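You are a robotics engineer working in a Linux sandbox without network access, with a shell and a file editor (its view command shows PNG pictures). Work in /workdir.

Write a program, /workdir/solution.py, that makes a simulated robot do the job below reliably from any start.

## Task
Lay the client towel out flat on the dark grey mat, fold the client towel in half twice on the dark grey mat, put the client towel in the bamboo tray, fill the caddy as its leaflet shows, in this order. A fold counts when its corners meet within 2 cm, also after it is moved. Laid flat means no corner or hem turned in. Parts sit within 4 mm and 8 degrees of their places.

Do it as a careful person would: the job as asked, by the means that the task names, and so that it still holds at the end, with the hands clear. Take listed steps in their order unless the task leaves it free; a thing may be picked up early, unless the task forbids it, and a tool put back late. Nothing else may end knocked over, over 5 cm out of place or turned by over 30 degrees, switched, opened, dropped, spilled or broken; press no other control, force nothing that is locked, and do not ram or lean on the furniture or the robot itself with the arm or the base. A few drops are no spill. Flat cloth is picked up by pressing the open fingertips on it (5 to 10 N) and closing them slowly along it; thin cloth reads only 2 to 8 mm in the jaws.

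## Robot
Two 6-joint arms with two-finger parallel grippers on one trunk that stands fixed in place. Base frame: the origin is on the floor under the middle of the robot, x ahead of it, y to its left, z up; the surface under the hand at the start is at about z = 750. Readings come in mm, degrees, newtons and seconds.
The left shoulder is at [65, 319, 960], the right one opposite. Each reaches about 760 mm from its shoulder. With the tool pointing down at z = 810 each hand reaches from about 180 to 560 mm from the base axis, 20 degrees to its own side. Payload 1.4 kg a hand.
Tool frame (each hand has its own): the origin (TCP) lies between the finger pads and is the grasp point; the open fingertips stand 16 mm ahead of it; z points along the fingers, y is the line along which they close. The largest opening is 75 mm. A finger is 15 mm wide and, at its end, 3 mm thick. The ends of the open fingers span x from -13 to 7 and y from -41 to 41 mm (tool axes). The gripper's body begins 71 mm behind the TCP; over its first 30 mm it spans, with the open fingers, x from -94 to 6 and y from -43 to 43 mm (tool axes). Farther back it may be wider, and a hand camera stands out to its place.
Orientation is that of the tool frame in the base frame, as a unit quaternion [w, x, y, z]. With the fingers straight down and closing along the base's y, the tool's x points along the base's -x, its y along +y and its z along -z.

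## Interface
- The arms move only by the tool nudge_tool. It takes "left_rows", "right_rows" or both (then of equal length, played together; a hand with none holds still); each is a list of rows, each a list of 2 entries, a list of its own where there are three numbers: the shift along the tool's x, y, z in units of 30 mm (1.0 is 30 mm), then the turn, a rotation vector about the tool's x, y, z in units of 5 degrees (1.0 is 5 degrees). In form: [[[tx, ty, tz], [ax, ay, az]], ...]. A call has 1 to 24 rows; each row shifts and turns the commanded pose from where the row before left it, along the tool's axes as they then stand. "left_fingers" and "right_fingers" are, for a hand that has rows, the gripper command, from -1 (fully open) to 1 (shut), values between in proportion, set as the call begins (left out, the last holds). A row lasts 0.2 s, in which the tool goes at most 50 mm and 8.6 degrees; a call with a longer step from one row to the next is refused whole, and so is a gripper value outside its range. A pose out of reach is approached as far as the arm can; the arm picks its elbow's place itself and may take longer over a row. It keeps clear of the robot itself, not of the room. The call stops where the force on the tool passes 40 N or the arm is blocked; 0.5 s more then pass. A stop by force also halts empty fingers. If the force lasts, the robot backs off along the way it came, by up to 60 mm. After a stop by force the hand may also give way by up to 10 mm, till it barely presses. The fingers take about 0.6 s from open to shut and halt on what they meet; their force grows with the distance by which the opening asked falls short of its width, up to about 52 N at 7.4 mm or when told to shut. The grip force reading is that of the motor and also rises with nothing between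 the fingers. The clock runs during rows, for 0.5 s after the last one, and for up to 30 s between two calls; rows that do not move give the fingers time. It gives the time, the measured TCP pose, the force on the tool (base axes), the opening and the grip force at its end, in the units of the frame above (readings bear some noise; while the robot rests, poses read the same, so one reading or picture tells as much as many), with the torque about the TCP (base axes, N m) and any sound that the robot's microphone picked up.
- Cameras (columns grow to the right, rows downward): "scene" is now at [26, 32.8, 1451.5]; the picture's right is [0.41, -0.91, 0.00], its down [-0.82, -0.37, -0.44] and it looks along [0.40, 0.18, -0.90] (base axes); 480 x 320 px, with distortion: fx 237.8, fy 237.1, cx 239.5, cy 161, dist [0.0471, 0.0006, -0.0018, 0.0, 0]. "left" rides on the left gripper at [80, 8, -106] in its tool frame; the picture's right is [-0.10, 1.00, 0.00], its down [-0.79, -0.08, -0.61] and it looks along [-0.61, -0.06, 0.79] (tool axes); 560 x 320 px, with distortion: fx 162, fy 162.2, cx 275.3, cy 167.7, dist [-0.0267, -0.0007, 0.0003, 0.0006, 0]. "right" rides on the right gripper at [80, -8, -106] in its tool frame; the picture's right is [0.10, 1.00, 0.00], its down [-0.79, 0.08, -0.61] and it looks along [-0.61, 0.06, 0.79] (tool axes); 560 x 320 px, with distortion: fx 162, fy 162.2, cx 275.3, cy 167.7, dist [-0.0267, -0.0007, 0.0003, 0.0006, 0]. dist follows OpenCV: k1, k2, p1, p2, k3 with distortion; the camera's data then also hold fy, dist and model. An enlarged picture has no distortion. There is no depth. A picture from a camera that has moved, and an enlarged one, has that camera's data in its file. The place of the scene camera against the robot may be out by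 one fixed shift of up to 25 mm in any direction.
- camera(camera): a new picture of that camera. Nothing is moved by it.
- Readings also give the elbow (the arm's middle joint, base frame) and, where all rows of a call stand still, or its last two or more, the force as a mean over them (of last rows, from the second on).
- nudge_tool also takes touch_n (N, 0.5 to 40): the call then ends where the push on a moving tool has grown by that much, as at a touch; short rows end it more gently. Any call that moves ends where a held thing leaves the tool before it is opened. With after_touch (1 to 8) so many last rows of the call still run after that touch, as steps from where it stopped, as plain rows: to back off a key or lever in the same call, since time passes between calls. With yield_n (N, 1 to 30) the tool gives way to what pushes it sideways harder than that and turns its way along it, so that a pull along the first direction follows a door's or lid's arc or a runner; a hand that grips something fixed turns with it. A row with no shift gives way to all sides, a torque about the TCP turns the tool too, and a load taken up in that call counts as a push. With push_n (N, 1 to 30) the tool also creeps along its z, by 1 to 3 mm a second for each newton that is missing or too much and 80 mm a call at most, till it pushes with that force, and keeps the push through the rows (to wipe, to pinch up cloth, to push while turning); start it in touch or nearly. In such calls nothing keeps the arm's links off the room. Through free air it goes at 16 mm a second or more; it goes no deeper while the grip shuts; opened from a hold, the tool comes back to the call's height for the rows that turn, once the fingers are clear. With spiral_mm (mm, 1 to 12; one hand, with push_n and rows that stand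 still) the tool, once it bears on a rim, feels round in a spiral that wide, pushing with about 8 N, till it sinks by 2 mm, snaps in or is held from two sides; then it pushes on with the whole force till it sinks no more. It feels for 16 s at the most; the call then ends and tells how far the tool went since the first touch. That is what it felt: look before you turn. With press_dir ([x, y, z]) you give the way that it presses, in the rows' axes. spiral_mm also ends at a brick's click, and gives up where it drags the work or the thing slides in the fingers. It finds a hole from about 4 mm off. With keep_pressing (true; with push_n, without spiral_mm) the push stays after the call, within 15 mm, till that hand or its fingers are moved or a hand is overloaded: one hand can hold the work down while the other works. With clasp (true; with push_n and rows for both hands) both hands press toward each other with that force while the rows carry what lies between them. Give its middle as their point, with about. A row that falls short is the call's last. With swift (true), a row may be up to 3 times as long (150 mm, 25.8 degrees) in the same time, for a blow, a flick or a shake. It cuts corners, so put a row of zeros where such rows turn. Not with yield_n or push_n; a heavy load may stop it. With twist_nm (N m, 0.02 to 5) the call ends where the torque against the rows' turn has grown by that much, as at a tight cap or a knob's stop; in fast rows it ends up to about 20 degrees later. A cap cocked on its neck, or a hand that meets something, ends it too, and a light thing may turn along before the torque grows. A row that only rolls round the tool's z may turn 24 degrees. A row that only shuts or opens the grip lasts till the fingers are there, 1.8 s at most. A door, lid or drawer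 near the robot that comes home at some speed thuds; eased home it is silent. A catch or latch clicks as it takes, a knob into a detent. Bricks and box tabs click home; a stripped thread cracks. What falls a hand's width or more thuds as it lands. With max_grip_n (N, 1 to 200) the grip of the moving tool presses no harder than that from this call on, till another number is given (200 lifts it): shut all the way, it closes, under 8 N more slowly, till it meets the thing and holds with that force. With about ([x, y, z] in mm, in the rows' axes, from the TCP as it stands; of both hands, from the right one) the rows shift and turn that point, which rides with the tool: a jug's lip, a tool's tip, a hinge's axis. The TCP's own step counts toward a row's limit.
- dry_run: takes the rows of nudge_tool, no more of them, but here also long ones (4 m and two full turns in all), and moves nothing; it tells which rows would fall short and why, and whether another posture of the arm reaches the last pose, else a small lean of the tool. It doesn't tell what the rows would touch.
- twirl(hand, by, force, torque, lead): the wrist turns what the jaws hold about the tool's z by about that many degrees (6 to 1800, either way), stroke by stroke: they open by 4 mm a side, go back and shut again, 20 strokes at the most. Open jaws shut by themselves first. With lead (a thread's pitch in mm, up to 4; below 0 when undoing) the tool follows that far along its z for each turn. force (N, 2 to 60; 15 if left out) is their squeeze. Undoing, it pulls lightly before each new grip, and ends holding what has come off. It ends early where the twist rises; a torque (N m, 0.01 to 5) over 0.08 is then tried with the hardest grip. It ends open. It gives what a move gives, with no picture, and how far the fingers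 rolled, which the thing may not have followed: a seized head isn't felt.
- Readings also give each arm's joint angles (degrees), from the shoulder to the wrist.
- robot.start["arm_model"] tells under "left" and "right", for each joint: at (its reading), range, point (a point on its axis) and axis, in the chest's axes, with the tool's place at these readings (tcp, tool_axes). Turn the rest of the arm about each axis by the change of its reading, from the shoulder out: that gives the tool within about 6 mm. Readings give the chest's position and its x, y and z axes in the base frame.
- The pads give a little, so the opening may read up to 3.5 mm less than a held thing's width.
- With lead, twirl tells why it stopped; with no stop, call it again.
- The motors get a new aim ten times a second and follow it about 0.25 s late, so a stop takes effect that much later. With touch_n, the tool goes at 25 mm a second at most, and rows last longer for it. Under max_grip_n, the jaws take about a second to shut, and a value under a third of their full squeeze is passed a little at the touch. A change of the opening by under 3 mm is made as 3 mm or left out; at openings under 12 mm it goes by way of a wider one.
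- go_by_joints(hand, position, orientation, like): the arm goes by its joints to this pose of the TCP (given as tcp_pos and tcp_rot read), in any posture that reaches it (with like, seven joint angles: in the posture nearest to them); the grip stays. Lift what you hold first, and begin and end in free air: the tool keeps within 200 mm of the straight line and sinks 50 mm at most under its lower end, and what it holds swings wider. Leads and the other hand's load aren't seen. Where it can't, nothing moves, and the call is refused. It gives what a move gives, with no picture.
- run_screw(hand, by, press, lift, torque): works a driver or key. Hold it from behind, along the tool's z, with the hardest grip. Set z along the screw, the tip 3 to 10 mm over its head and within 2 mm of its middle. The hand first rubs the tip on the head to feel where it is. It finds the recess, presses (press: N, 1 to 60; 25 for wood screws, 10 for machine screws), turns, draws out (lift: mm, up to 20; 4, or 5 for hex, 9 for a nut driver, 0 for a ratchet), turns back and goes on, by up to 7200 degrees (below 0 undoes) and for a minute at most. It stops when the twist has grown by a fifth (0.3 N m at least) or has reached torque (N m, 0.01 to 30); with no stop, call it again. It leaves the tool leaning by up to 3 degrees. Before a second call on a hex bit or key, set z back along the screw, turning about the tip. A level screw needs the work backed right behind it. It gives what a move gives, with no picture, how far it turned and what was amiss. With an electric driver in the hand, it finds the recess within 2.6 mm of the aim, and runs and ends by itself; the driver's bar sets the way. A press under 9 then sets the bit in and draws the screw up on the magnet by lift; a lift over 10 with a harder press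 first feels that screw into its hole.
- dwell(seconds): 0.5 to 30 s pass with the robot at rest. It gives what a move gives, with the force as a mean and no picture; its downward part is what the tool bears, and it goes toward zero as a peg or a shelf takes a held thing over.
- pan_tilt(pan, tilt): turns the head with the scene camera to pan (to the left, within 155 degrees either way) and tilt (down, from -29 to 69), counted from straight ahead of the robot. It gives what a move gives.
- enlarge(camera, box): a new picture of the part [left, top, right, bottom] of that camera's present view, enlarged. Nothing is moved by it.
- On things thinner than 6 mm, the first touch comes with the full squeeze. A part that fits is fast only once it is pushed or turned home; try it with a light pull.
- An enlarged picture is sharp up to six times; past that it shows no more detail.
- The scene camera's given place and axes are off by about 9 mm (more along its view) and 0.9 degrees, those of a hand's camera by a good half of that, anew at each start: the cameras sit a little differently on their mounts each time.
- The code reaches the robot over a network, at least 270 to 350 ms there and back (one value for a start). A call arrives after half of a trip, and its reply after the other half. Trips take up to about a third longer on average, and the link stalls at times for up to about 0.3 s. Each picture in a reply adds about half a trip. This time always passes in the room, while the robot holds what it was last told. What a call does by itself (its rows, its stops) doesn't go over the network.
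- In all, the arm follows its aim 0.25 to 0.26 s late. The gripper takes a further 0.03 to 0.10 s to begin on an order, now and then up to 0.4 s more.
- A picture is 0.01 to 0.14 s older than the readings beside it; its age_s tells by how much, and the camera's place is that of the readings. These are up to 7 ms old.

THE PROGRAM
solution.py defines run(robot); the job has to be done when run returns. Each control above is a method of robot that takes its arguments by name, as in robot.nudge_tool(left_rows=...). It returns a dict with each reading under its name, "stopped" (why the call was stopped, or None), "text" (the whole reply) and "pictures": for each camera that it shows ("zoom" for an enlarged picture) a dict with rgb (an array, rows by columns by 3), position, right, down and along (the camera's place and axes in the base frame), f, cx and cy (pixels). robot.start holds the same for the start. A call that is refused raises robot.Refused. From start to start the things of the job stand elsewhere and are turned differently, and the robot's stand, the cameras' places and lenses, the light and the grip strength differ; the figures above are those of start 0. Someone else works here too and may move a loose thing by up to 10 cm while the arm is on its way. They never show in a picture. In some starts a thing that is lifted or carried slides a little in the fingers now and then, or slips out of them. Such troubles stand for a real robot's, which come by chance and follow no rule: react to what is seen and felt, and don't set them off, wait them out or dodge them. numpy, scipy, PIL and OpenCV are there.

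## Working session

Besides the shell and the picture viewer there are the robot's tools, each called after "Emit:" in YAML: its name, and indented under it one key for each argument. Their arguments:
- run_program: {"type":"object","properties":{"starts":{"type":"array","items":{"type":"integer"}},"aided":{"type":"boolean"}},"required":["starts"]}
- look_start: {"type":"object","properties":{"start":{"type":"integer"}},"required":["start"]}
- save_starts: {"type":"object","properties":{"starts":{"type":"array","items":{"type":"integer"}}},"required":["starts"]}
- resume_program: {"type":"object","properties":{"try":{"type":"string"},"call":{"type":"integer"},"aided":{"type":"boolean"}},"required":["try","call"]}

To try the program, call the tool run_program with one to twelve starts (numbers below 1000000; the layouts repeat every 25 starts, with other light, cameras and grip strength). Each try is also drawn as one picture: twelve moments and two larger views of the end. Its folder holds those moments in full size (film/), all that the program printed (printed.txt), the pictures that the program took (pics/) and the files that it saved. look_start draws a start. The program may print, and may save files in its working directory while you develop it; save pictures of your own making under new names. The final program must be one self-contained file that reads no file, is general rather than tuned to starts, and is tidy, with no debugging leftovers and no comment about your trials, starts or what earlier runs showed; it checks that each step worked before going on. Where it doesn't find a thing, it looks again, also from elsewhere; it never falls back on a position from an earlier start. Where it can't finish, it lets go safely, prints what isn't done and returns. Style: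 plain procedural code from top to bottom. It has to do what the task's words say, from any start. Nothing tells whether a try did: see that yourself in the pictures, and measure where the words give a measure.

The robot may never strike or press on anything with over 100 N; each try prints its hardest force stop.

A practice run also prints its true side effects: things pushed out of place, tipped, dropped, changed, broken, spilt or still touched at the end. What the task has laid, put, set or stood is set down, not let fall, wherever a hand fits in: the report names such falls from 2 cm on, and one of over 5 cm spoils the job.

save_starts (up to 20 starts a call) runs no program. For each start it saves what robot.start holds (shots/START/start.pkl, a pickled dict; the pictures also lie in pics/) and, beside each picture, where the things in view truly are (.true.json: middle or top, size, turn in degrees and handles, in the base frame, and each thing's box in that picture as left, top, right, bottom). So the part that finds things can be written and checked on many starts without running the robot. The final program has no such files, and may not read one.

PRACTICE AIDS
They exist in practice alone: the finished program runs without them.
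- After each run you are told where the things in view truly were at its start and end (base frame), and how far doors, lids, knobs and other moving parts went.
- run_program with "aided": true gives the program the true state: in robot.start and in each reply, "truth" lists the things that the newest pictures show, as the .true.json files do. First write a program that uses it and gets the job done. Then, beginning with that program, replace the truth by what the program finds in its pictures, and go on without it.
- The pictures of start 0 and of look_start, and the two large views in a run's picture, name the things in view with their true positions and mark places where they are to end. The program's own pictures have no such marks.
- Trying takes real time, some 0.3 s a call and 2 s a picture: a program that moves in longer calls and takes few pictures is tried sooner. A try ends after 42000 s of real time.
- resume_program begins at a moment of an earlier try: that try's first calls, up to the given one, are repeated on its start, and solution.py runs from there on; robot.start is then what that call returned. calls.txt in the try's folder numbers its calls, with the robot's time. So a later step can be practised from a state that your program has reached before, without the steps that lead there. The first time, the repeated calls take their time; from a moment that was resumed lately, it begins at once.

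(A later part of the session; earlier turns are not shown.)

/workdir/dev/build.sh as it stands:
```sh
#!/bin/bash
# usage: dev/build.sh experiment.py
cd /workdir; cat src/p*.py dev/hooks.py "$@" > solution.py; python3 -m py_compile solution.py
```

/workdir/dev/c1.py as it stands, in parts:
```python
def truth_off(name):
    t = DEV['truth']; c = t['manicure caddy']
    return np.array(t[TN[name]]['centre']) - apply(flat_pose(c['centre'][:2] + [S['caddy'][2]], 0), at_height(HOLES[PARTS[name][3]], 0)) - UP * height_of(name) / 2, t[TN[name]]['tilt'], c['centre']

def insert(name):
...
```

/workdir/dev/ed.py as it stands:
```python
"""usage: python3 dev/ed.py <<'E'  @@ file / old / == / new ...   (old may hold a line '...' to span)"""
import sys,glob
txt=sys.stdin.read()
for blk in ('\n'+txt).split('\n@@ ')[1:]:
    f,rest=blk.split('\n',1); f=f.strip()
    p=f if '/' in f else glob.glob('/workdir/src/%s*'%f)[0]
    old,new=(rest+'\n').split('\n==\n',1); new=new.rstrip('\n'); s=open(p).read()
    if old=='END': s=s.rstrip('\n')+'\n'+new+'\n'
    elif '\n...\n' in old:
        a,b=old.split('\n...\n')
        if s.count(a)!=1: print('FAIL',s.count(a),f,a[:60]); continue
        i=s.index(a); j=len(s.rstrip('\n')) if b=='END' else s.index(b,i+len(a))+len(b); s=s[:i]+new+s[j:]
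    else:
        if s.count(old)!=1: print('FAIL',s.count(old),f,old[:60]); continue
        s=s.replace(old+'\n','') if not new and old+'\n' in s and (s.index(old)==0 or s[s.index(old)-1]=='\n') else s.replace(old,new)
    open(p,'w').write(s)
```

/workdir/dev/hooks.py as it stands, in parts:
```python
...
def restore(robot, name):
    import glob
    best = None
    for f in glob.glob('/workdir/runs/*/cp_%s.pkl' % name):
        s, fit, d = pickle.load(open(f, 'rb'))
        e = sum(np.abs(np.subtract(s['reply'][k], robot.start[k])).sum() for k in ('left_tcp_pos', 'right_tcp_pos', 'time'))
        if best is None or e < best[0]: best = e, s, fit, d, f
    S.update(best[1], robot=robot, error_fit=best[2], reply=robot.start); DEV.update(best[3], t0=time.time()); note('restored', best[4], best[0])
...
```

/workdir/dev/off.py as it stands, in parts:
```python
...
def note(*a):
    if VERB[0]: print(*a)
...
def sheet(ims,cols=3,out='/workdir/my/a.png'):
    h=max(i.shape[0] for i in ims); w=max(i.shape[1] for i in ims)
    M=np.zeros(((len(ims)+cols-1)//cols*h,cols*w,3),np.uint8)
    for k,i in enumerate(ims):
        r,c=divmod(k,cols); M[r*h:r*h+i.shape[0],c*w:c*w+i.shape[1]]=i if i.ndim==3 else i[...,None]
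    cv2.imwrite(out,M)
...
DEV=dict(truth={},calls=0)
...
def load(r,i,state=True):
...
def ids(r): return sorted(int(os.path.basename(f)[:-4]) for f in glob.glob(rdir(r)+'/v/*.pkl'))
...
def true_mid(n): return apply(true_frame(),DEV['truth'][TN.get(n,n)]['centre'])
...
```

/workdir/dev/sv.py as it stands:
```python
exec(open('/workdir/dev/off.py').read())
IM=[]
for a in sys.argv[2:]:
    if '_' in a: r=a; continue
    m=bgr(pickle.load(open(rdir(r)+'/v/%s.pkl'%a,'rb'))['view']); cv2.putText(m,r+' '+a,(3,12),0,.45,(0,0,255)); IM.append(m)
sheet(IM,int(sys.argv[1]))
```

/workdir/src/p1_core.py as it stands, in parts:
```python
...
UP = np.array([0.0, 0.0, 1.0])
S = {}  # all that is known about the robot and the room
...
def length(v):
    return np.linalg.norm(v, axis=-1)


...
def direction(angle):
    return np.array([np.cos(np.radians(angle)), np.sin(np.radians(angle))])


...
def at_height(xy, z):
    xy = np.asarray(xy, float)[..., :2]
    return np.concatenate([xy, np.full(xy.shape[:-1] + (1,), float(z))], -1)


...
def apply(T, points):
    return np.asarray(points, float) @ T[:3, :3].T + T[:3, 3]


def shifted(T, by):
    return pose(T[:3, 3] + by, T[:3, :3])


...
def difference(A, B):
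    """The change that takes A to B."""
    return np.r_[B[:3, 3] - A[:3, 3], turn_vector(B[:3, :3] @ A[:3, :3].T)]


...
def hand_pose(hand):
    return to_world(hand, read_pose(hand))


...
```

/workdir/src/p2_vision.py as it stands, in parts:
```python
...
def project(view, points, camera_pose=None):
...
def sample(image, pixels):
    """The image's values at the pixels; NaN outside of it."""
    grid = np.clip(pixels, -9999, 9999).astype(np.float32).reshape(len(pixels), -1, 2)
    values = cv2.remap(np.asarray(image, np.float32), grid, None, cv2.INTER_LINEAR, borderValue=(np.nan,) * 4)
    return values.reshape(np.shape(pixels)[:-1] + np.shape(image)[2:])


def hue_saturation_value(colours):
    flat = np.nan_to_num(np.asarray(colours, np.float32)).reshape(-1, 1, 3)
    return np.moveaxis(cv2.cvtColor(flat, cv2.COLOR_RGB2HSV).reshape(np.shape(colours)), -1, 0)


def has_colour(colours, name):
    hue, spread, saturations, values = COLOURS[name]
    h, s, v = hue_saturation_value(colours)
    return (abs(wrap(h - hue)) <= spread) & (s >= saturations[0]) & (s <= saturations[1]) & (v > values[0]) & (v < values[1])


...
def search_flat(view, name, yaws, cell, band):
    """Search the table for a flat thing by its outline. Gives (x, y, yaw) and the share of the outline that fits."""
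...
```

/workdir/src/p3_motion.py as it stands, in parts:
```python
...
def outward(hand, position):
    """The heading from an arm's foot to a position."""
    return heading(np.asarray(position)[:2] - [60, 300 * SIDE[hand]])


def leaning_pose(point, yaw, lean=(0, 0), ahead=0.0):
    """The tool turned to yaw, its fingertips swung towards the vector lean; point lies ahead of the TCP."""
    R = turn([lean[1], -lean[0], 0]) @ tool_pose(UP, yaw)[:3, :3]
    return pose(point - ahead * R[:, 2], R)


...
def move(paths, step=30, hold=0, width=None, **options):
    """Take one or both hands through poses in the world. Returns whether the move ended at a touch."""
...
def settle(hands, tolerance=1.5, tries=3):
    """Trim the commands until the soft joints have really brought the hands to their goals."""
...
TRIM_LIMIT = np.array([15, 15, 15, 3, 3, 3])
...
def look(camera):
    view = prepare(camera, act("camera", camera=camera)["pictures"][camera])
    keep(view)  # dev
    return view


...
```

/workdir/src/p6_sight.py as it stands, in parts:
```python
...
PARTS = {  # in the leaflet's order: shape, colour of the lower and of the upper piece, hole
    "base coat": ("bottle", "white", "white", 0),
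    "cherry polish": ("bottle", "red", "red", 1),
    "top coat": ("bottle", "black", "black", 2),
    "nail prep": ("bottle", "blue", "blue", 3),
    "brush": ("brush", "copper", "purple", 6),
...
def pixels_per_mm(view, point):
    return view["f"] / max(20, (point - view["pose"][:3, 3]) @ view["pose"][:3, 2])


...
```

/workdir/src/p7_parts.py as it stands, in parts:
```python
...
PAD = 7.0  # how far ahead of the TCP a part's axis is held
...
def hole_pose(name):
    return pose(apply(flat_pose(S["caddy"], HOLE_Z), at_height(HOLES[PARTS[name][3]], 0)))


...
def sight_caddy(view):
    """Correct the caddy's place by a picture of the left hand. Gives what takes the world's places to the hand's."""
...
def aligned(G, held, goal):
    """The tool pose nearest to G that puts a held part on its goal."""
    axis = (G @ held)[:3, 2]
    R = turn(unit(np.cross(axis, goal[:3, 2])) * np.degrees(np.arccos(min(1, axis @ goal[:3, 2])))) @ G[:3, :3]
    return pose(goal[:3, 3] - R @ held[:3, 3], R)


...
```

View /workdir/my/a.png

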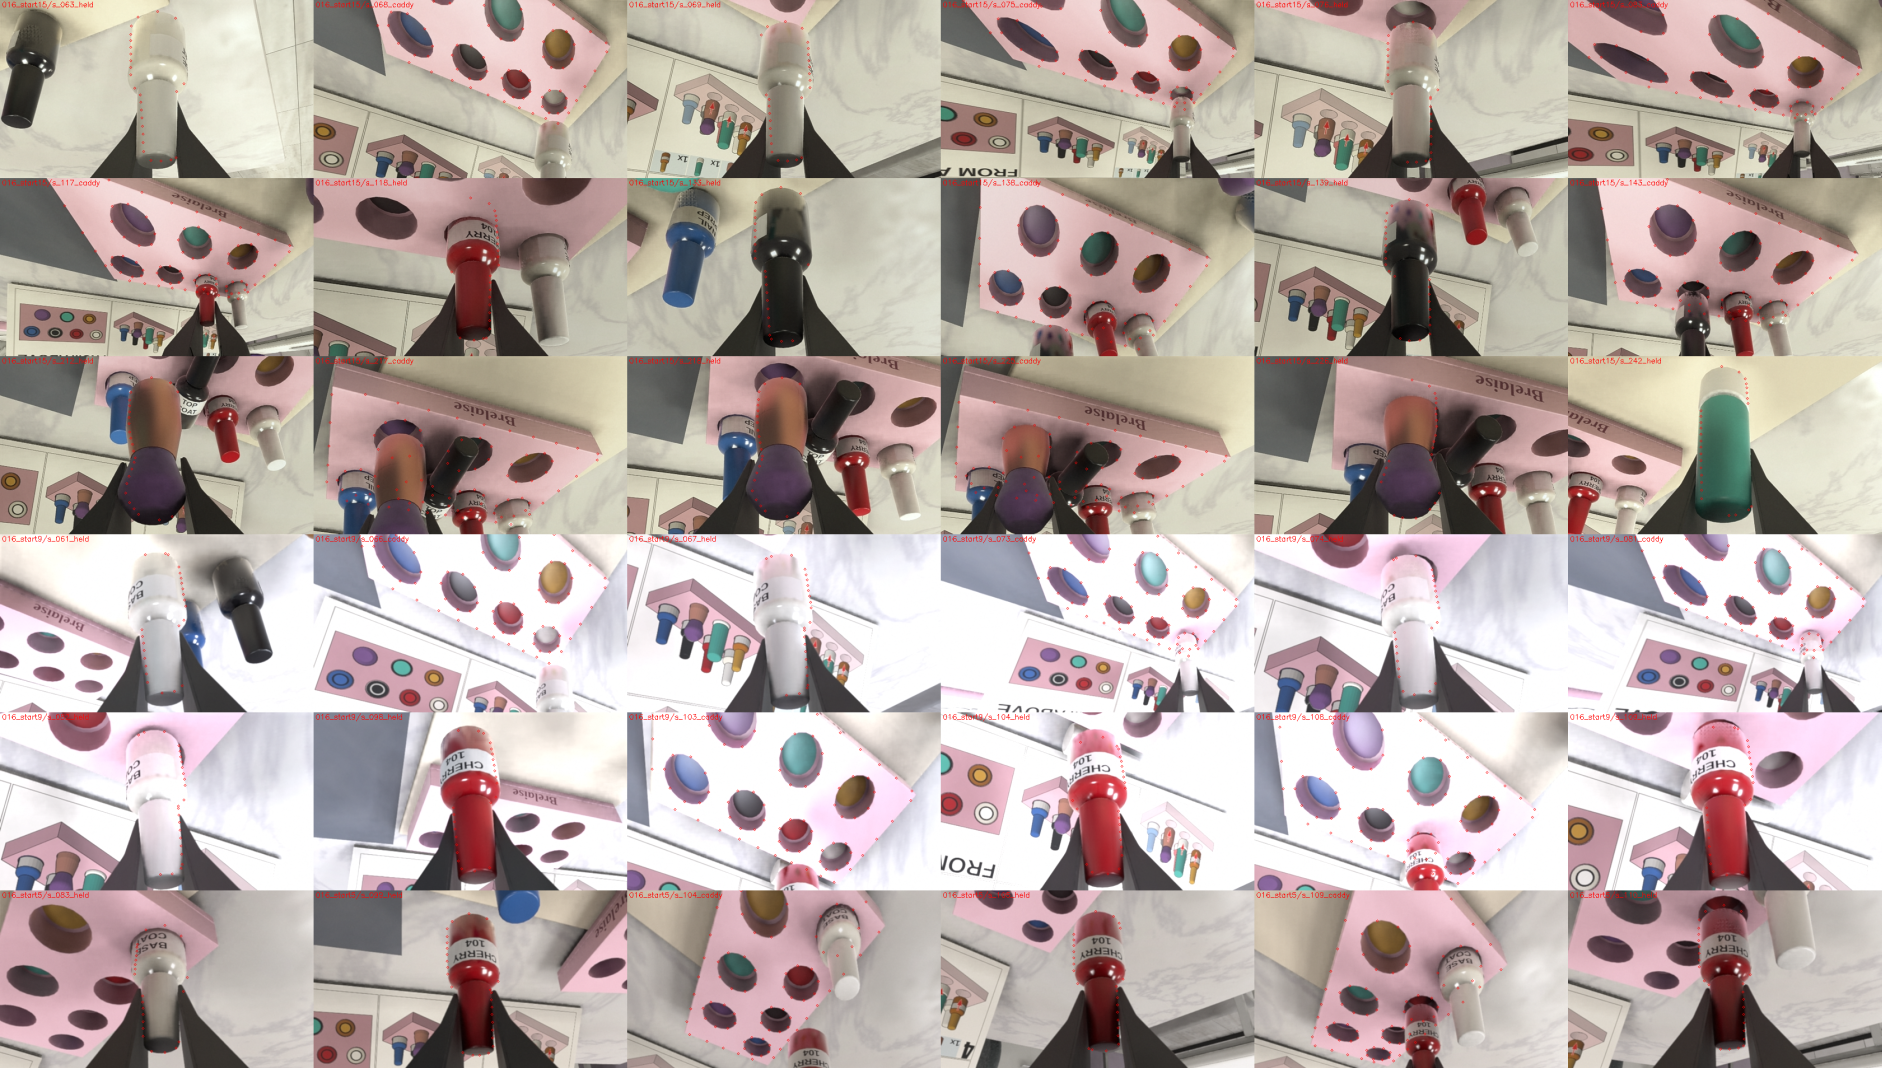

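```bash
cd /workdir && for s in 9 5; do sed 's/array//g' runs/016_start$s/log.txt | grep "found\|sighted\|grip\|held [a-z]\|RESULT\|down\|rror" | head -28 | cut -c1-140; done; cat > dev/t11.py <<'E'
exec(open('/workdir/dev/off.py').read())
IM=[]
for r in ('16_15','16_5','16_9','15_17'):
    v=load(r,10 if r[:2]=='16' else 32); print(S.get('board'), true_mid('caddy board'), S['white'])
    g=at_height(np.stack(np.meshgrid(np.arange(680,150,-1.5),np.arange(900,200,-1.5),indexing='ij'),-1),758); c=sample(v['image'],project(v,g))
    h,s,va=hue_saturation_value(c)
    IM+= [np.clip(np.nan_to_num((c[...,1]-c[...,2])/c[...,1])*1500+100,0,255).astype(np.uint8), has_colour(c,'board').astype(np.uint8)*255]
sheet(IM,4)
E
python3 dev/t11.py
```

```text
16|12s found cherry polish 0.64 [399.4 424.  789. ] tilt 0.0 yaw 0 | err [ 3.4  4.  -8. ] 0
18|12s found top coat 0.67 [353.1 599.7 789. ] tilt 0.0 yaw 0 | err [ 3.1  6.7 -8. ] 0
18|12s found nail prep 0.76 [405.9 596.9 789. ] tilt 0.0 yaw -180 | err [ 3.9  6.9 -8. ] 0
20|12s found brush 0.69 [256.4 530.1 788. ] tilt 0.0 yaw 0 | err [ 2.4  6.1 -8. ] 0
23|12s found hand cream 0.74 [329.4 432.8 792.5] tilt 0.0 yaw 0 | err [ 3.4  4.8 -7.5] 0
23|12s found oil 0.67 [285.1 586.9 789. ] tilt 0.0 yaw 180 | err [ 2.1  6.9 -8. ] 0
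25|12s found base coat 0.68 [364.5 531.  789. ] tilt 0.0 yaw -0 | err [ 3.5  6.  -8. ] 0
51|110s sighted base coat 0.63 [363.7 530.  789. ] tilt 0.0 yaw 180 | err [ 2.7  5.  -8. ] 0
58|123s grip base coat [40.  15.3 12.9] [ 1.8  1.1  1.2  0.2 -0.3 -0.1] w 17.1
61|125s    held base coat 0.59 [361.2 528.3 830.6] tilt 0.2 yaw -23 | err [ 4.2  6.3 -7.4] 2
67|131s    held base coat 0.56 [524.8 563.2 888.6] tilt 1.5 yaw -119 | err [ 3.8  4.2 -8.4] 1
74|139s    held base coat 0.65 [528.5 560.4 824.1] tilt 0.8 yaw 176 | err [ 4.5  5.4 -7.9] 2
79|148s down [-0.1 -0.3 10.6] F [-7.2, -4.1, -1.1] (([ -4.4,  -4.9, 784. ]), 3, [488.0, 493.0, 770.0])
82|148s    held base coat 0.62 [529.4 563.  814.4] tilt 1.0 yaw 48 | err [ 3.4  6.  -8.6] 3
85|154s RESULT base coat (([ 51. ,  -7.1, 725. ]), 90, [488.0, 493.0, 770.0])
91|160s sighted cherry polish 0.74 [400.5 423.6 789. ] tilt 0.0 yaw 0 | err [ 4.5  3.6 -8. ] 0
95|171s grip cherry polish [20.  18.8  6.8] [ 3.8  0.5  0.4  0.7 -1.  -0.2] w 16.1
98|173s    held cherry polish 0.38 [400.7 423.7 830. ] tilt 0.7 yaw -85 | err [ 7.7  5.7 -8. ] 1
104|178s    held cherry polish 0.48 [524.7 516.2 888.1] tilt 3.5 yaw -144 | err [ 6.7  8.2 -8.9] 3
109|183s    held cherry polish 0.54 [524.1 518.9 828.6] tilt 3.9 yaw 10 | err [ 4.1  6.9 -9.4] 6
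114|193s down [4.5 0.9 8.7] F [1.3, 1.1, 2.8] (([ -4.6,  -3.2, 782. ]), 7, [488.0, 493.0, 770.0])
117|193s    held cherry polish 0.47 [529.7 518.6 812.4] tilt 0.9 yaw -51 | err [ 8.7  5.6 -8.6] 7
120|198s RESULT cherry polish (([ 41.2,  36. , 738. ]), 92, [488.0, 493.0, 770.0])
126|205s sighted top coat 0.67 [354.7 597.2 789. ] tilt 0.0 yaw -180 | err [ 4.7  4.2 -8. ] 0
130|216s grip top coat [30.  17.3 10. ] [ 2.7  1.3 -0.1  0.3 -0.4 -0.1] w 16.4
133|218s    held top coat 0.52 [354.8 596.4 829. ] tilt 2.3 yaw 34 | err [ 6.8  5.4 -8. ] 1
139|224s    held top coat 0.49 [518.9 467.  888.1] tilt 3.6 yaw 1 | err [ 5.9  4.  -8.9] 2
144|229s    held top coat 0.42 [526.8 473.1 829.3] tilt 8.3 yaw -164 | err [10.8  3.1 -8.7] 2
18|11s found cherry polish 0.64 [458.9 520.1 797. ] tilt 0.0 yaw -0 | err [-0.1 -0.9 -0. ] 0
18|11s found top coat 0.63 [186.1 565.7 797. ] tilt 0.0 yaw -0 | err [-0.9 -0.3  0. ] 0
20|11s found nail prep 0.62 [407.2 524.4 797. ] tilt 0.0 yaw 0 | err [-0.8 -0.6  0. ] 0
22|11s found brush 0.88 [242.5 505.7 796. ] tilt 0.0 yaw 0 | err [-0.5 -1.3 -0. ] 0
24|11s found hand cream 0.67 [179.6 666.5 800.5] tilt 0.0 yaw 180 | err [-0.4 -0.5  0.5] 0
26|11s found oil 0.69 [332.2 559.5 797. ] tilt 0.0 yaw -0 | err [-0.8 -0.5  0. ] 0
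30|11s found base coat 0.62 [243.3 691.8 797. ] tilt 0.0 yaw -180 | err [-0.7 -0.2  0. ] 0
56|114s sighted base coat 0.82 [243.2 693.  797. ] tilt 0.0 yaw -180 | err [-0.8  1.   0. ] 0
60|126s grip base coat [70.   6.8 18.8] [ 0.1  2.2 -1.6  0.   0.1  0.4] w 17.2
63|128s    held base coat 0.57 [243.4 697.  838.8] tilt 1.1 yaw 66 | err [-1.6  3.   1.8] 0
69|134s    held base coat 0.53 [371.2 687.5 893.4] tilt 1.8 yaw 17 | err [-0.8  0.5  0.4] 1
75|141s    held base coat 0.68 [371.  691.  828.6] tilt 0.6 yaw 178 | err [0.  2.  2.6] 1
80|151s down [ 0.6  0.4 -1. ] F [2.5, 0.8, 3.3] (([ -0.4,   0.3, 764. ]), 2, [464.0, 684.0, 770.0])
83|151s    held base coat 0.48 [374.2 695.9 804.9] tilt 11.1 yaw -130 | err [2.2 4.9 1.9] 2
86|157s RESULT base coat (([  0.5,   1.1, 764. ]), 0, [464.0, 684.0, 770.0])
91|163s sighted cherry polish 0.84 [459.2 522.3 797. ] tilt 0.0 yaw -0 | err [0.2 1.3 0. ] 0
96|176s grip cherry polish [20.  28.2 10.3] [-0.3 -0.5 -2.  -0.1 -0.1 -0.2] w 17.6
99|177s    held cherry polish 0.71 [459.9 522.3 839.4] tilt 1.1 yaw 17 | err [0.9 1.3 1.4] 0
105|185s    held cherry polish 0.71 [414.  697.8 892.3] tilt 0.8 yaw 19 | err [-1.   0.8  1.3] 1
110|190s    held cherry polish 0.56 [418.2 697.  829.2] tilt 3.5 yaw 44 | err [-0.8 -0.   1.2] 1
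115|200s down [ 2.3  4.4 15.9] F [2.7, 2.8, 2.2] (([  1.9,   3.2, 780. ]), 4, [465.0, 686.0, 771.0])
118|200s    held cherry polish 0.74 [421.9 703.  822.2] tilt 3.7 yaw -130 | err [-0.1  0.   1.2] 4
121|205s RESULT cherry polish (([-15.1, -19.9, 759. ]), 76, [464.0, 684.0, 770.0])
127|213s sighted top coat 0.69 [186.5 566.9 797. ] tilt 0.0 yaw 180 | err [-0.5  0.9 -0. ] 0
134|228s grip top coat [50.  22.5 26.8] [ 0.7 -0.5  0.5  0.  -0.1 -0.3] w 17.6
137|230s    held top coat 0.67 [184.4 565.3 842.3] tilt 0.8 yaw -130 | err [-1.6  0.3  1.3] 1
143|237s    held top coat 0.57 [463.7 703.  889.9] tilt 3.8 yaw -124 | err [-1.3  0.  -0.1] 1
150|246s    held top coat 0.52 [460.9 701.3 827.3] tilt 5.2 yaw 58 | err [-3.1 -1.7  0.3] 4
[ 363. -103.  -28.] [366.3 585.2 754. ] {'scene': array([193.9, 181.8, 164.5], dtype=float32)}
[321. 593.  -4.] [318. 595. 754.] {'scene': array([191.7, 183.1, 176.7], dtype=float32)}
[ 333. -124.   -4.] [401. 503. 754.] {'scene': array([197.4, 192.2, 189.9], dtype=float32)}
None [341.1 586.4 754. ] {'scene': array([170.5, 183.9, 194.7], dtype=float32), 'left': array([184.1, 184.8, 186.8], dtype=float32)}
```

View /workdir/my/a.png

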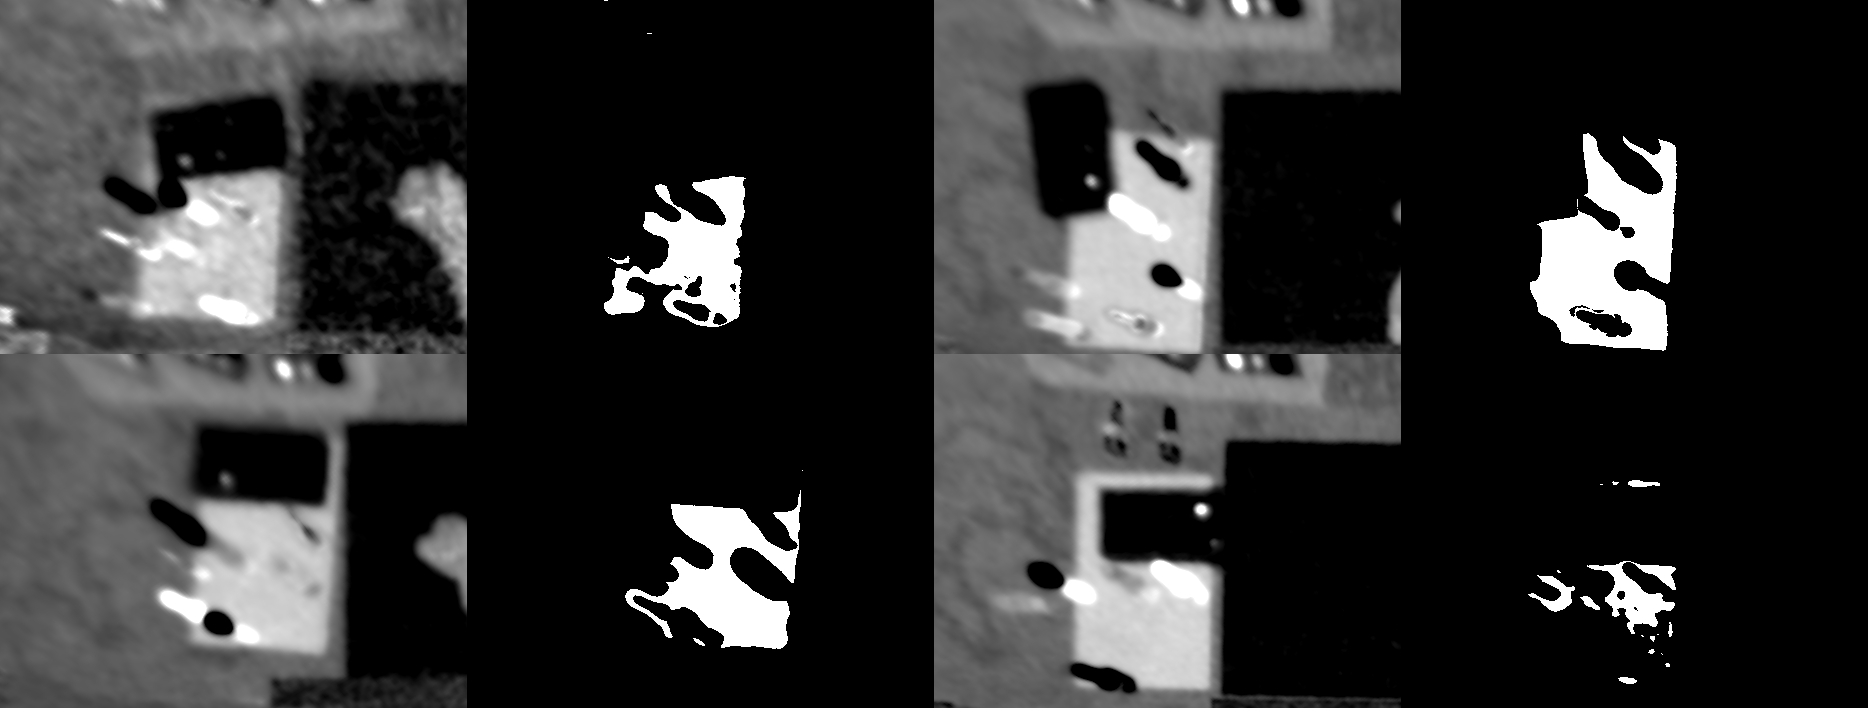

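```bash
cd /workdir && python3 dev/sv.py 3 16_5 63 69 105 110 137 143 16_9 104 67 16_15 242
```

```text
(no output)
```

View /workdir/my/a.png

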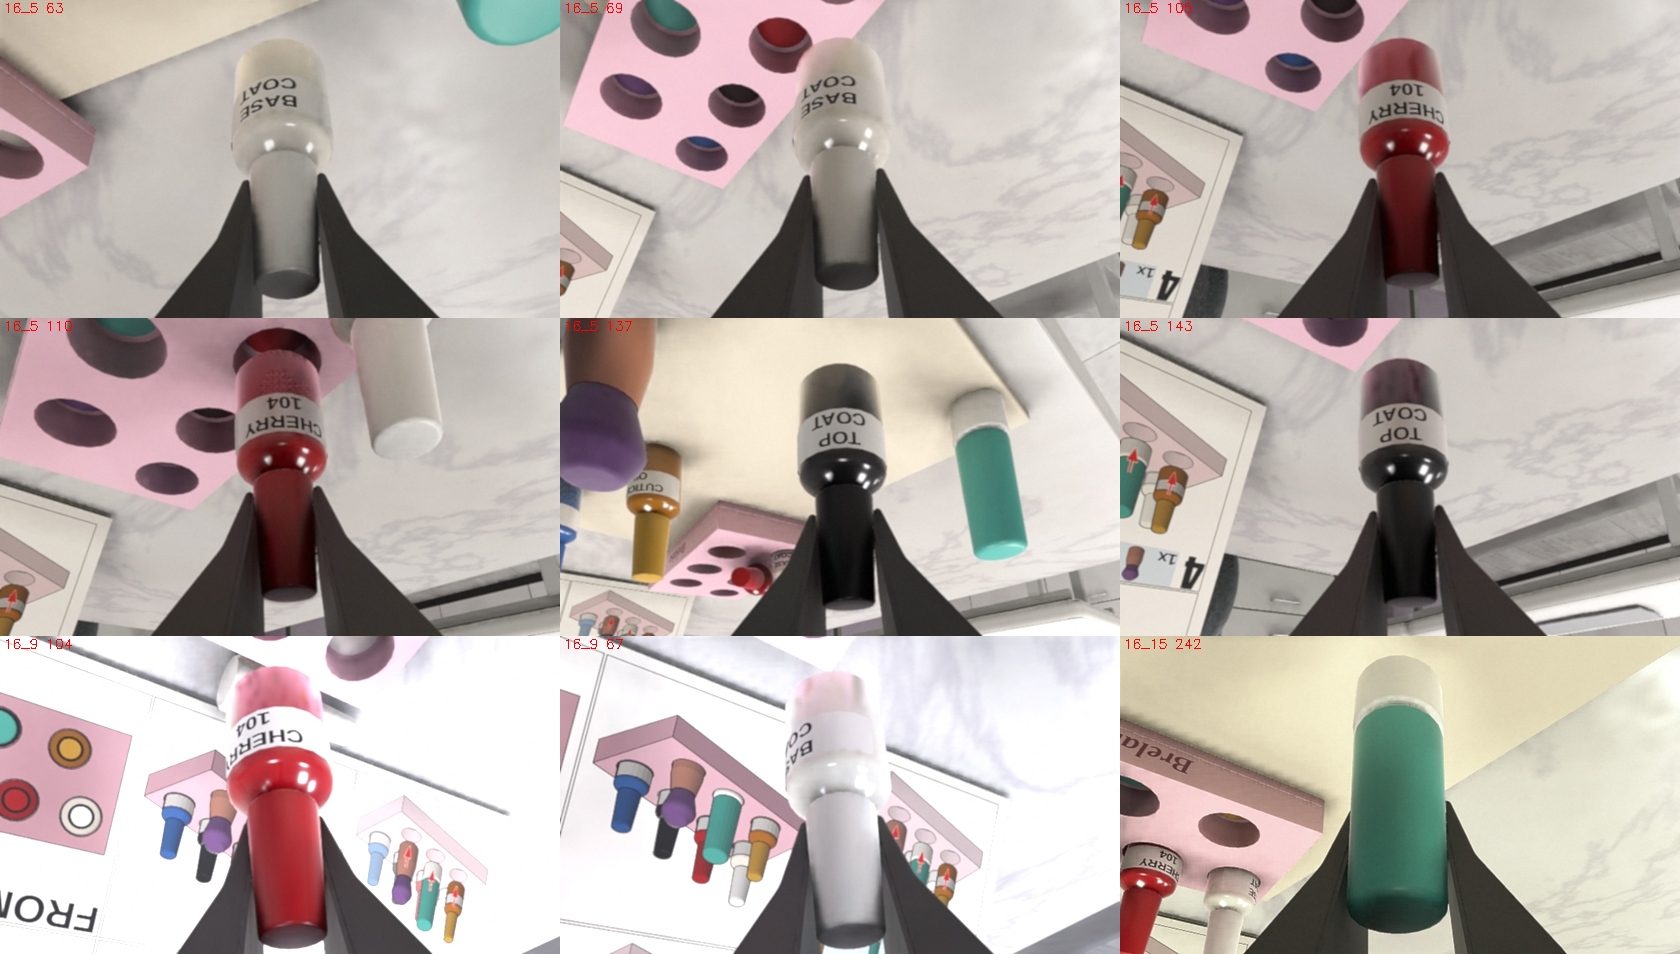

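```bash
cd /workdir && python3 dev/ed.py <<'E'
@@ p2
(42, 22, (.08, .3), (.7, 9))
==
(48, 30, (.05, .25), (.65, 9))
@@ p7
    scale = pixels_per_mm(view, apply(tool @ held, UP * 20))
==
    view["image"] = view["bare"]
    scale = pixels_per_mm(view, apply(tool @ held, UP * 20))
@@ p7
np.diag([1.5, 1.5, 1.5, 2, 5, 1])
==
np.diag([1.0, 1.5, 1.0, 2, 3, 1])
@@ p3
def travel(
==
def come_down(hand, T, point, tolerance, drop=22):
    """Bring a point of the tool exactly to its place. The same run-in is repeated, so that friction acts the same each time."""
    aside = at_height(4 * direction(outward(hand, T[:3, 3]) + 90), drop)
    for _ in range(4):
        move({hand: [shifted(T, aside), shifted(T, drop / 2 * UP), T]}, step=6)
        miss = difference(hand_pose(hand), T)
        note("   come", apply(hand_pose(hand), point) - apply(T, point), miss[3:], S["reply"][hand + "_ft_force"])  # dev
        if length((apply(hand_pose(hand), point) - apply(T, point)) * [1, 1, 0.5]) < tolerance:
            return
        S["trim"][hand] = np.clip(S["trim"][hand] + miss, -TRIM_LIMIT, TRIM_LIMIT)


def travel(
@@ p7
    settle(["left"], 2)
...
    settle(["left"], 1.2)
==
    come_down("left", shifted(G, 14 * UP), UP * PAD, 2)
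    move({"left": G}, step=6)
@@ dev/c1.py
    move({'left': shifted(aligned(G
...
miss('seen')
==
    come_down('left', shifted(aligned(G, held, fix @ hole_pose(name)), 27 * UP), held[:3, 3], 3)
    v = look('left'); fix = sight_caddy(v)
    P = aligned(G, held, fix @ hole_pose(name))
    def miss(tag): note(tag, (hand_pose('left') @ held)[:3, 3] - (fix @ hole_pose(name))[:3, 3], 'F', S['reply']['left_ft_force'], truth_off(name))
    come_down('left', shifted(P, 21 * UP), held[:3, 3], 0.6); miss('hover')
    move({'left': shifted(P, 17 * UP)}, step=3, touch_n=8); miss('rim')
    move({'left': shifted(P, -4 * UP)}, step=3, touch_n=8); miss('down')
E
cat > dev/c1b.py <<'E'
def run(robot):
    restore(robot, 'cal')
    try:
        for n in PARTS:
            if S['parts'][n][2, 2] > .9: insert(n)
    except Exception:
        note(traceback.format_exc()[-600:])
E
dev/build.sh dev/c1.py dev/c1b.py; grep CHECK runs/016_start5/log.txt; tail -5 runs/016_start5/log.txt
cat > dev/t11.py <<'E'
exec(open('/workdir/dev/off.py').read())
for d in sorted(glob.glob('runs/01[456]_*')+glob.glob('runs/010_*')):
    r=d[6:8]+'_'+d.split('start')[1]; I=ids(r); load(r,I[4]); tr=DEV['truth']; v=load(r,I[0],False); DEV['truth']=tr
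    B,sc=search_flat(v,'board',range(-40,41,2),3,6); print(r,B-[*true_mid('caddy board')[:2],DEV['truth']['caddy board']['yaw']+90],round(sc,2))
E
python3 dev/t11.py | paste - - -
```

```text
52|108s CHECKPOINT cal wall 147
                            ~~~~~~~~~~~^^^
  File "solution.py", line 1190, in sight_caddy
    raise Failed("the caddy is not where it was")
<run_path>.Failed: the caddy is not where it was

10_1 [-2.  -1.8  1. ] 0.48	10_14 [-1.9 -1.5  0. ] 0.54	10_19 [-6.9 -1.7  2. ] 0.43
10_9 [-2. -3.  0.] 0.47	14_11 [-2.6 -3.  -1. ] 0.55	14_12 [-1.8  0.8 -1. ] 0.5
14_19 [-6.9 -1.7  2. ] 0.43	14_20 [ 0.4 -3.9  2. ] 0.53	14_22 [-2. -2.  0.] 0.46
14_7 [-3.1 -0.   2. ] 0.5	15_0 [-4. -4.  0.] 0.51	15_13 [-2.  1.  2.] 0.51
15_17 [-2.1  0.6  0. ] 0.62	15_2 [ 1. -2. -2.] 0.45	15_8 [ 0.1 -0.4  2. ] 0.5
15_9 [-2. -3.  0.] 0.45	16_15 [-3.3 -1.2  0. ] 0.35	16_5 [ 0. -2.  0.] 0.5
16_9 [-2. -3.  0.] 0.47		
```

Emit:
resume_program:
  try: "016_start5"
  call: 52
  aided: true

```text
start 5: the program ran to its end; ended at 298 s after 110 calls; force stops 0; side effects: mc prep is still touched; picture: runs/017_start5/film.png
truly, at the start (base frame, mm): client towel middle [281.0, 161.0, 780.0], its own corners [[181.0, 144.0, 753.0], [311.0, 174.0, 753.0], [417.0, 168.0, 753.0], [174.0, 161.0, 792.0]], 18% lying open; dark grey mat top [380.0, 250.0, 750.0], turned -90.0 degrees; bamboo tray top [340.0, -19.0, 754.0], turned -80.0 degrees; manicure caddy middle [464.0, 684.0, 770.0], turned 7.0 degrees; base coat bottle middle [264.0, 700.0, 797.0], turned -6.0 degrees; cherry polish bottle middle [479.0, 529.0, 797.0], turned -80.0 degrees; top coat bottle middle [207.0, 574.0, 797.0], turned -41.0 degrees; nail prep bottle middle [428.0, 533.0, 797.0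], turned -52.0 degrees; small oil bottle middle [353.0, 568.0, 797.0], turned -30.0 degrees; hand cream tube middle [200.0, 675.0, 800.0], turned 124.0 degrees; nail dusting brush middle [263.0, 515.0, 796.0], turned -93.0 degrees; bamboo tray middle [340.0, -19.0, 760.0], turned -80.0 degrees; caddy board middle [338.0, 603.0, 754.0], turned -94.0 degrees
truly, at the end (base frame, mm): client towel middle [281.0, 161.0, 780.0], its own corners [[181.0, 144.0, 753.0], [311.0, 174.0, 753.0], [417.0, 168.0, 753.0], [174.0, 161.0, 792.0]], 18% lying open; dark grey mat top [380.0, 250.0, 750.0], turned -90.0 degrees; bamboo tray top [340.0, -19.0, 754.0], turned -80.0 degrees; manicure caddy middle [464.0, 684.0, 770.0], turned 7.0 degrees; cherry polish bottle middle [439.0, 706.0, 803.0], turned -51.0 degrees; top coat bottle middle [484.0, 711.0, 803.0], turned -41.0 degrees; nail prep bottle middle [529.0, 711.0, 892.0], turned -43.0 degrees; small oil bottle middle [353.0, 568.0, 797.0], turned -30.0 degrees; hand cream tube middle [200.0, 675.0, 800.0], turned 124.0 degrees; nail dusting brush middle [263.0, 515.0, 796.0], turned -93.0 degrees; caddy board middle [338.0, 603.0, 754.0], turned -94.0 degrees; caddy leaflet middle [732.0, 526.0, 883.0], turned -91.0 degrees; bamboo tray middle [340.0, -19.0, 760.0], turned -80.0 degrees
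```

```bash
cd /workdir && sed 's/array//g' runs/017_start5/log.txt | grep "come\|grip\|held [a-z]\|RESULT\|down\|rror\|hover\|rim\|Fail" | cut -c1-130
```

```text
58|122s    come [-1.7 -3.4  2. ] [0.6 0.1 0.4] [0.0, 0.5, 2.2]
59|124s    come [ 0.4  1.8 -0.6] [-0.1 -0.1  0.3] [-0.4, 1.0, 1.3]
61|129s grip base coat [70.   6.8 18.8] [ 0.3  2.4 -1.6  0.2 -0.   0.1] w 17.2
64|131s    held base coat 0.66 [243.8 695.2 839. ] tilt 1.8 yaw 24 | err [-1.2  2.2  1. ] 1
70|139s    held base coat 0.55 [370.4 687.3 887.6] tilt 2.3 yaw 19 | err [0.4 0.3 0.6] 1
71|144s    come [-5.1 -2.5 -3.1] [ 0.6 -0.6 -0.3] [3.3, 4.0, -1.4]
72|147s    come [-0.4  0.4  2.5] [-0.1  0.  -0.2] [2.2, 0.5, 0.0]
75|151s    come [1.4 0.6 4.8] [-0.3  0.3  0.1] [-0.5, -0.1, 1.4]
76|153s    come [ 0.5  0.1 -0.8] [-0.1  0.1  0.1] [-5.0, -5.4, -0.2]
77|156s    come [-0.9  0.1 -1. ] [ 0.1 -0.1 -0. ] [0.7, 0.3, 0.2]
78|159s    come [ 2.1 -0.6  1.6] [-0.1  0.1  0.3] [-4.0, -5.6, -1.0]
78|159s hover [ 2.1 -0.6 22.6] F [-4.0, -5.6, -1.0] (([ -0.5,  -1.8, 788. ]), 2, [464.0, 684.0, 770.0])
79|160s rim [-0.5 -0.1 17.2] F [1.2, -0.5, 1.1] (([ -1.5,  -2.8, 782. ]), 2, [464.0, 684.0, 770.0])
80|163s down [ 0.7  3.2 -1.2] F [1.0, -0.6, 4.1] (([ -0.5,  -0.8, 764. ]), 1, [464.0, 684.0, 770.0])
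83|167s RESULT base coat (([ -0.5,  -0.8, 764. ]), 0, [464.0, 684.0, 770.0])
91|180s    come [-1.3  0.3  1.6] [ 0.2 -0.6 -0.3] [-1.4, -1.0, 1.8]
93|185s grip cherry polish [20.  28.2 10.3] [-1.4  0.1  0.6 -0.1  0.   0.3] w 17.2
96|186s    held cherry polish 0.69 [460.  522.3 838.6] tilt 1.0 yaw 35 | err [-0.   0.3 -0.4] 0
102|194s    held cherry polish 0.59 [415.5 695.5 885.2] tilt 2.3 yaw 52 | err [0.5 0.5 1.2] 1
103|200s    come [-3.1 -2.3 -0.2] [ 0.5 -0.6  0.4] [-3.5, -3.6, 0.1]
104|202s    come [ 1.6 -0.1  0.4] [ 0.   0.3 -0. ] [-5.3, -5.4, -0.8]
107|206s    come [0.2 0.5 0.4] [-0.   0.1 -0. ] [-4.7, -5.0, -0.6]
107|206s hover [ 0.2  0.5 21.4] F [-4.7, -5.0, -0.6] (([  1. ,   1.2, 789. ]), 2, [464.0, 684.0, 770.0])
108|207s rim [-0.5 -0.1 16.6] F [2.0, 1.4, 0.2] (([ -0. ,   0.2, 783. ]), 2, [464.0, 684.0, 770.0])
109|210s down [-0.3 -0.3 -2.7] F [0.3, 0.0, 1.3] (([ -0. ,   0.2, 764. ]), 2, [464.0, 684.0, 770.0])
112|214s RESULT cherry polish (([  1. ,   1.2, 764. ]), 0, [464.0, 684.0, 770.0])
119|226s    come [-1.8 -2.7 -0.6] [ 0.6 -0.3 -0.2] [-0.5, 0.0, 2.0]
120|228s    come [0.7 0.5 1.5] [-0.  -0.1  0.3] [0.0, -0.5, 2.6]
122|233s grip top coat [50.  22.5 26.8] [-0.1  1.5  0.3  0.3 -0.2 -0. ] w 17.4
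125|235s    held top coat 0.6 [186.8 567.8 841. ] tilt 1.2 yaw 82 | err [-0.2  0.8  1. ] 1
131|243s    held top coat 0.55 [462.1 701.2 894.8] tilt 1.6 yaw 117 | err [-0.9  0.2  0.8] 1
132|248s    come [-2.  -1.9  1.3] [ 0.6 -0.   0. ] [0.6, 1.6, 0.6]
135|251s    come [-2.4 -2.5  0.2] [ 0.6 -0.5  0.2] [-2.3, -1.3, 1.6]
136|254s    come [-0.1 -0.8 -3. ] [0.  0.  0.1] [3.2, 4.3, 0.8]
137|256s    come [-0.2 -1.2  3. ] [-0.1  0.1  0.2] [-0.3, -0.9, 1.9]
138|259s    come [0.9 0.5 0.5] [-0.1  0.   0.1] [-0.4, -0.5, 1.3]
138|259s hover [ 0.9  0.5 21.5] F [-0.4, -0.5, 1.3] (([  0.3,   0.2, 786. ]), 1, [464.0, 684.0, 770.0])
139|260s rim [ 0.9  0.3 16.6] F [-1.2, 0.1, 0.4] (([  0.3,   0.2, 781. ]), 1, [464.0, 684.0, 770.0])
140|263s down [ 1.3  1.3 -0.4] F [-1.8, -1.2, 2.2] (([  0.3,   0.2, 764. ]), 1, [464.0, 684.0, 770.0])
143|266s RESULT top coat (([  0.3,   0.2, 764. ]), 0, [464.0, 684.0, 770.0])
151|280s    come [-2.4  0.4 -0.1] [ 0.6 -0.4 -0.5] [0.9, -1.0, 1.7]
152|283s    come [-0.  0.  0.] [-0.2  0.1  0.2] [0.1, -0.4, 2.2]
154|288s grip nail prep [30.  39.  22.5] [ 2.4  0.7  1.1  0.5 -0.5 -0.2] w 16.9
157|290s    held nail prep 0.68 [407.5 523.3 837. ] tilt 0.7 yaw 52 | err [0.5 0.3 0. ] 0
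    raise Failed("the caddy is not where it was")
<run_path>.Failed: the caddy is not where it was
```

```bash
cd /workdir && python3 dev/sv.py 2 17_5 $(ls runs/017_start5/v | sed 's/.pkl//' | sort -n | tail -2) && cat > dev/r1.py <<'E'
def run(robot):
    restore(robot, 'cal')
    try:
        for xy, lean in (((480, 450), 20), ((600, 330), 35)):
            o = outward('left', xy); T = leaning_pose(at_height(xy, 860), o, lean * direction(o)); u = at_height(direction(o), 0); w = np.cross(UP, u)
            travel('left', shifted(T, 30 * UP))
            for label, zs in (('fast', [16, 10, 5, 0]), ('slow', np.arange(20, -1, -2)), ('ease', [16, 11, 7, 4, 2, 1, .4, 0]), ('crawl', [14, 8, 5, 4, 3, 2.5, 2, 1.5, 1, .5, 0])):
                R = []
                for k in range(6):
                    move({'left': shifted(T, (22 + k) * UP + w * (k % 3 - 1) * 3 + u * (k % 2 * 4 - 2))}, step=12)
                    move({'left': [shifted(T, z * UP) for z in zs]}, step=30)
                    d = hand_pose('left')[:3, 3] - T[:3, 3]; R.append([d @ u, d @ w, d[2]])
                note(label, np.array(R).T.tolist().__class__(np.array(R).T.round(1).tolist()))
    except Exception:
        note(traceback.format_exc()[-600:])
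E
dev/build.sh dev/r1.py
```

```text
(no output)
```

View /workdir/my/a.png

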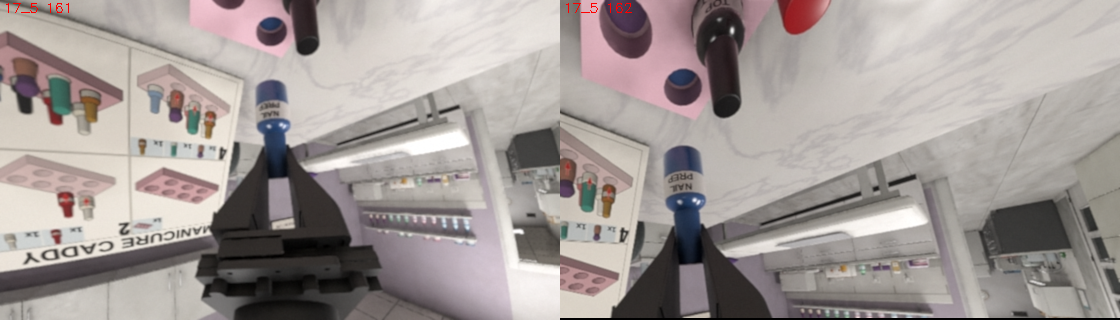

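Emit:
resume_program:
  try: "016_start5"
  call: 52

```text
start 5: the program ran to its end; ended at 307 s after 99 calls; force stops 0; side effects: none; picture: runs/018_start5/film.png
truly, at the start (base frame, mm): client towel middle [281.0, 161.0, 780.0], its own corners [[181.0, 144.0, 753.0], [311.0, 174.0, 753.0], [417.0, 168.0, 753.0], [174.0, 161.0, 792.0]], 18% lying open; dark grey mat top [380.0, 250.0, 750.0], turned -90.0 degrees; bamboo tray top [340.0, -19.0, 754.0], turned -80.0 degrees; manicure caddy middle [464.0, 684.0, 770.0], turned 7.0 degrees; base coat bottle middle [264.0, 700.0, 797.0], turned -6.0 degrees; cherry polish bottle middle [479.0, 529.0, 797.0], turned -80.0 degrees; top coat bottle middle [207.0, 574.0, 797.0], turned -41.0 degrees; nail prep bottle middle [428.0, 533.0, 797.0], turned -52.0 degrees; small oil bottle middle [353.0, 568.0, 797.0], turned -30.0 degrees; hand cream tube middle [200.0, 675.0, 800.0], turned 124.0 degrees; nail dusting brush middle [263.0, 515.0, 796.0], turned -93.0 degrees; bamboo tray middle [340.0, -19.0, 760.0], turned -80.0 degrees; caddy board middle [338.0, 603.0, 754.0], turned -94.0 degrees
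truly, at the end (base frame, mm): client towel middle [281.0, 161.0, 780.0], its own corners [[181.0, 144.0, 753.0], [311.0, 174.0, 753.0], [417.0, 168.0, 753.0], [174.0, 161.0, 792.0]], 18% lying open; dark grey mat top [380.0, 250.0, 750.0], turned -90.0 degrees; bamboo tray top [340.0, -19.0, 754.0], turned -80.0 degrees; manicure caddy middle [464.0, 684.0, 770.0], turned 7.0 degrees; base coat bottle middle [264.0, 700.0, 797.0], turned -6.0 degrees; cherry polish bottle middle [479.0, 529.0, 797.0], turned -80.0 degrees; top coat bottle middle [207.0, 574.0, 797.0], turned -41.0 degrees; nail prep bottle middle [428.0, 533.0, 797.0], turned -52.0 degrees; small oil bottle middle [353.0, 568.0, 797.0], turned -30.0 degrees; hand cream tube middle [200.0, 675.0, 800.0], turned 124.0 degrees; nail dusting brush middle [263.0, 515.0, 796.0], turned -93.0 degrees; caddy leaflet middle [732.0, 526.0, 883.0], turned -91.0 degrees; bamboo tray middle [340.0, -19.0, 760.0], turned -80.0 degrees; caddy board middle [338.0, 603.0, 754.0], turned -94.0 degrees; buffer block middle [958.0, 150.0, 762.0], turned -110.0 degrees; practice nail stick middle [1018.0, 270.0, 753.0], turned -170.0 degrees
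```

```bash
cd /workdir && cat runs/018_start5/log.txt
```

```text
52|108s restored /workdir/runs/016_start5/cp_cal.pkl 0.7
65|130s fast [[-2.2, -2.9, -1.6, -2.0, -2.2, -1.3], [1.2, 1.2, 2.4, 0.9, 0.8, 1.1], [2.0, 1.9, 1.2, 3.0, 2.2, 1.6]]
77|157s slow [[-2.6, -1.4, -0.2, -0.9, -1.6, -1.0], [0.2, 0.5, 0.9, -0.2, -0.0, 0.1], [1.6, 1.1, 1.4, 2.6, 1.3, 2.1]]
89|180s ease [[-0.9, -1.3, -1.0, -0.9, 0.2, -0.2], [-0.8, -0.4, 0.2, -1.5, -0.5, -0.3], [1.7, 1.0, 1.5, 0.6, 1.7, 1.8]]
101|208s crawl [[-1.3, -1.3, -1.0, -1.2, -1.2, -1.1], [-0.6, -1.5, -1.3, -0.7, -0.8, -0.3], [0.7, 0.4, -0.5, 0.4, -0.9, -0.2]]
115|229s fast [[-2.5, -2.9, -3.1, -3.0, -1.7, -2.5], [-2.5, -2.9, -2.5, -3.2, -2.3, -0.7], [-1.8, -3.0, -1.2, -0.1, -0.6, -1.5]]
127|256s slow [[-1.5, -1.7, -1.4, -2.4, -0.8, -0.6], [-2.3, -2.2, -1.4, -2.1, -1.7, -2.2], [-1.9, -2.0, -1.6, -2.3, -1.1, -0.8]]
139|280s ease [[-0.9, -0.8, -1.2, -0.7, -1.4, 0.0], [-1.7, -1.4, -0.7, -1.2, -1.0, -0.2], [-2.0, -1.2, -2.2, -2.0, -1.6, -1.9]]
151|307s crawl [[-0.9, -1.3, -0.9, -1.7, -2.3, -2.6], [-1.7, -0.8, -0.8, -1.2, -1.2, 0.5], [-2.2, -2.1, -1.8, -1.1, -1.0, -1.1]]
```

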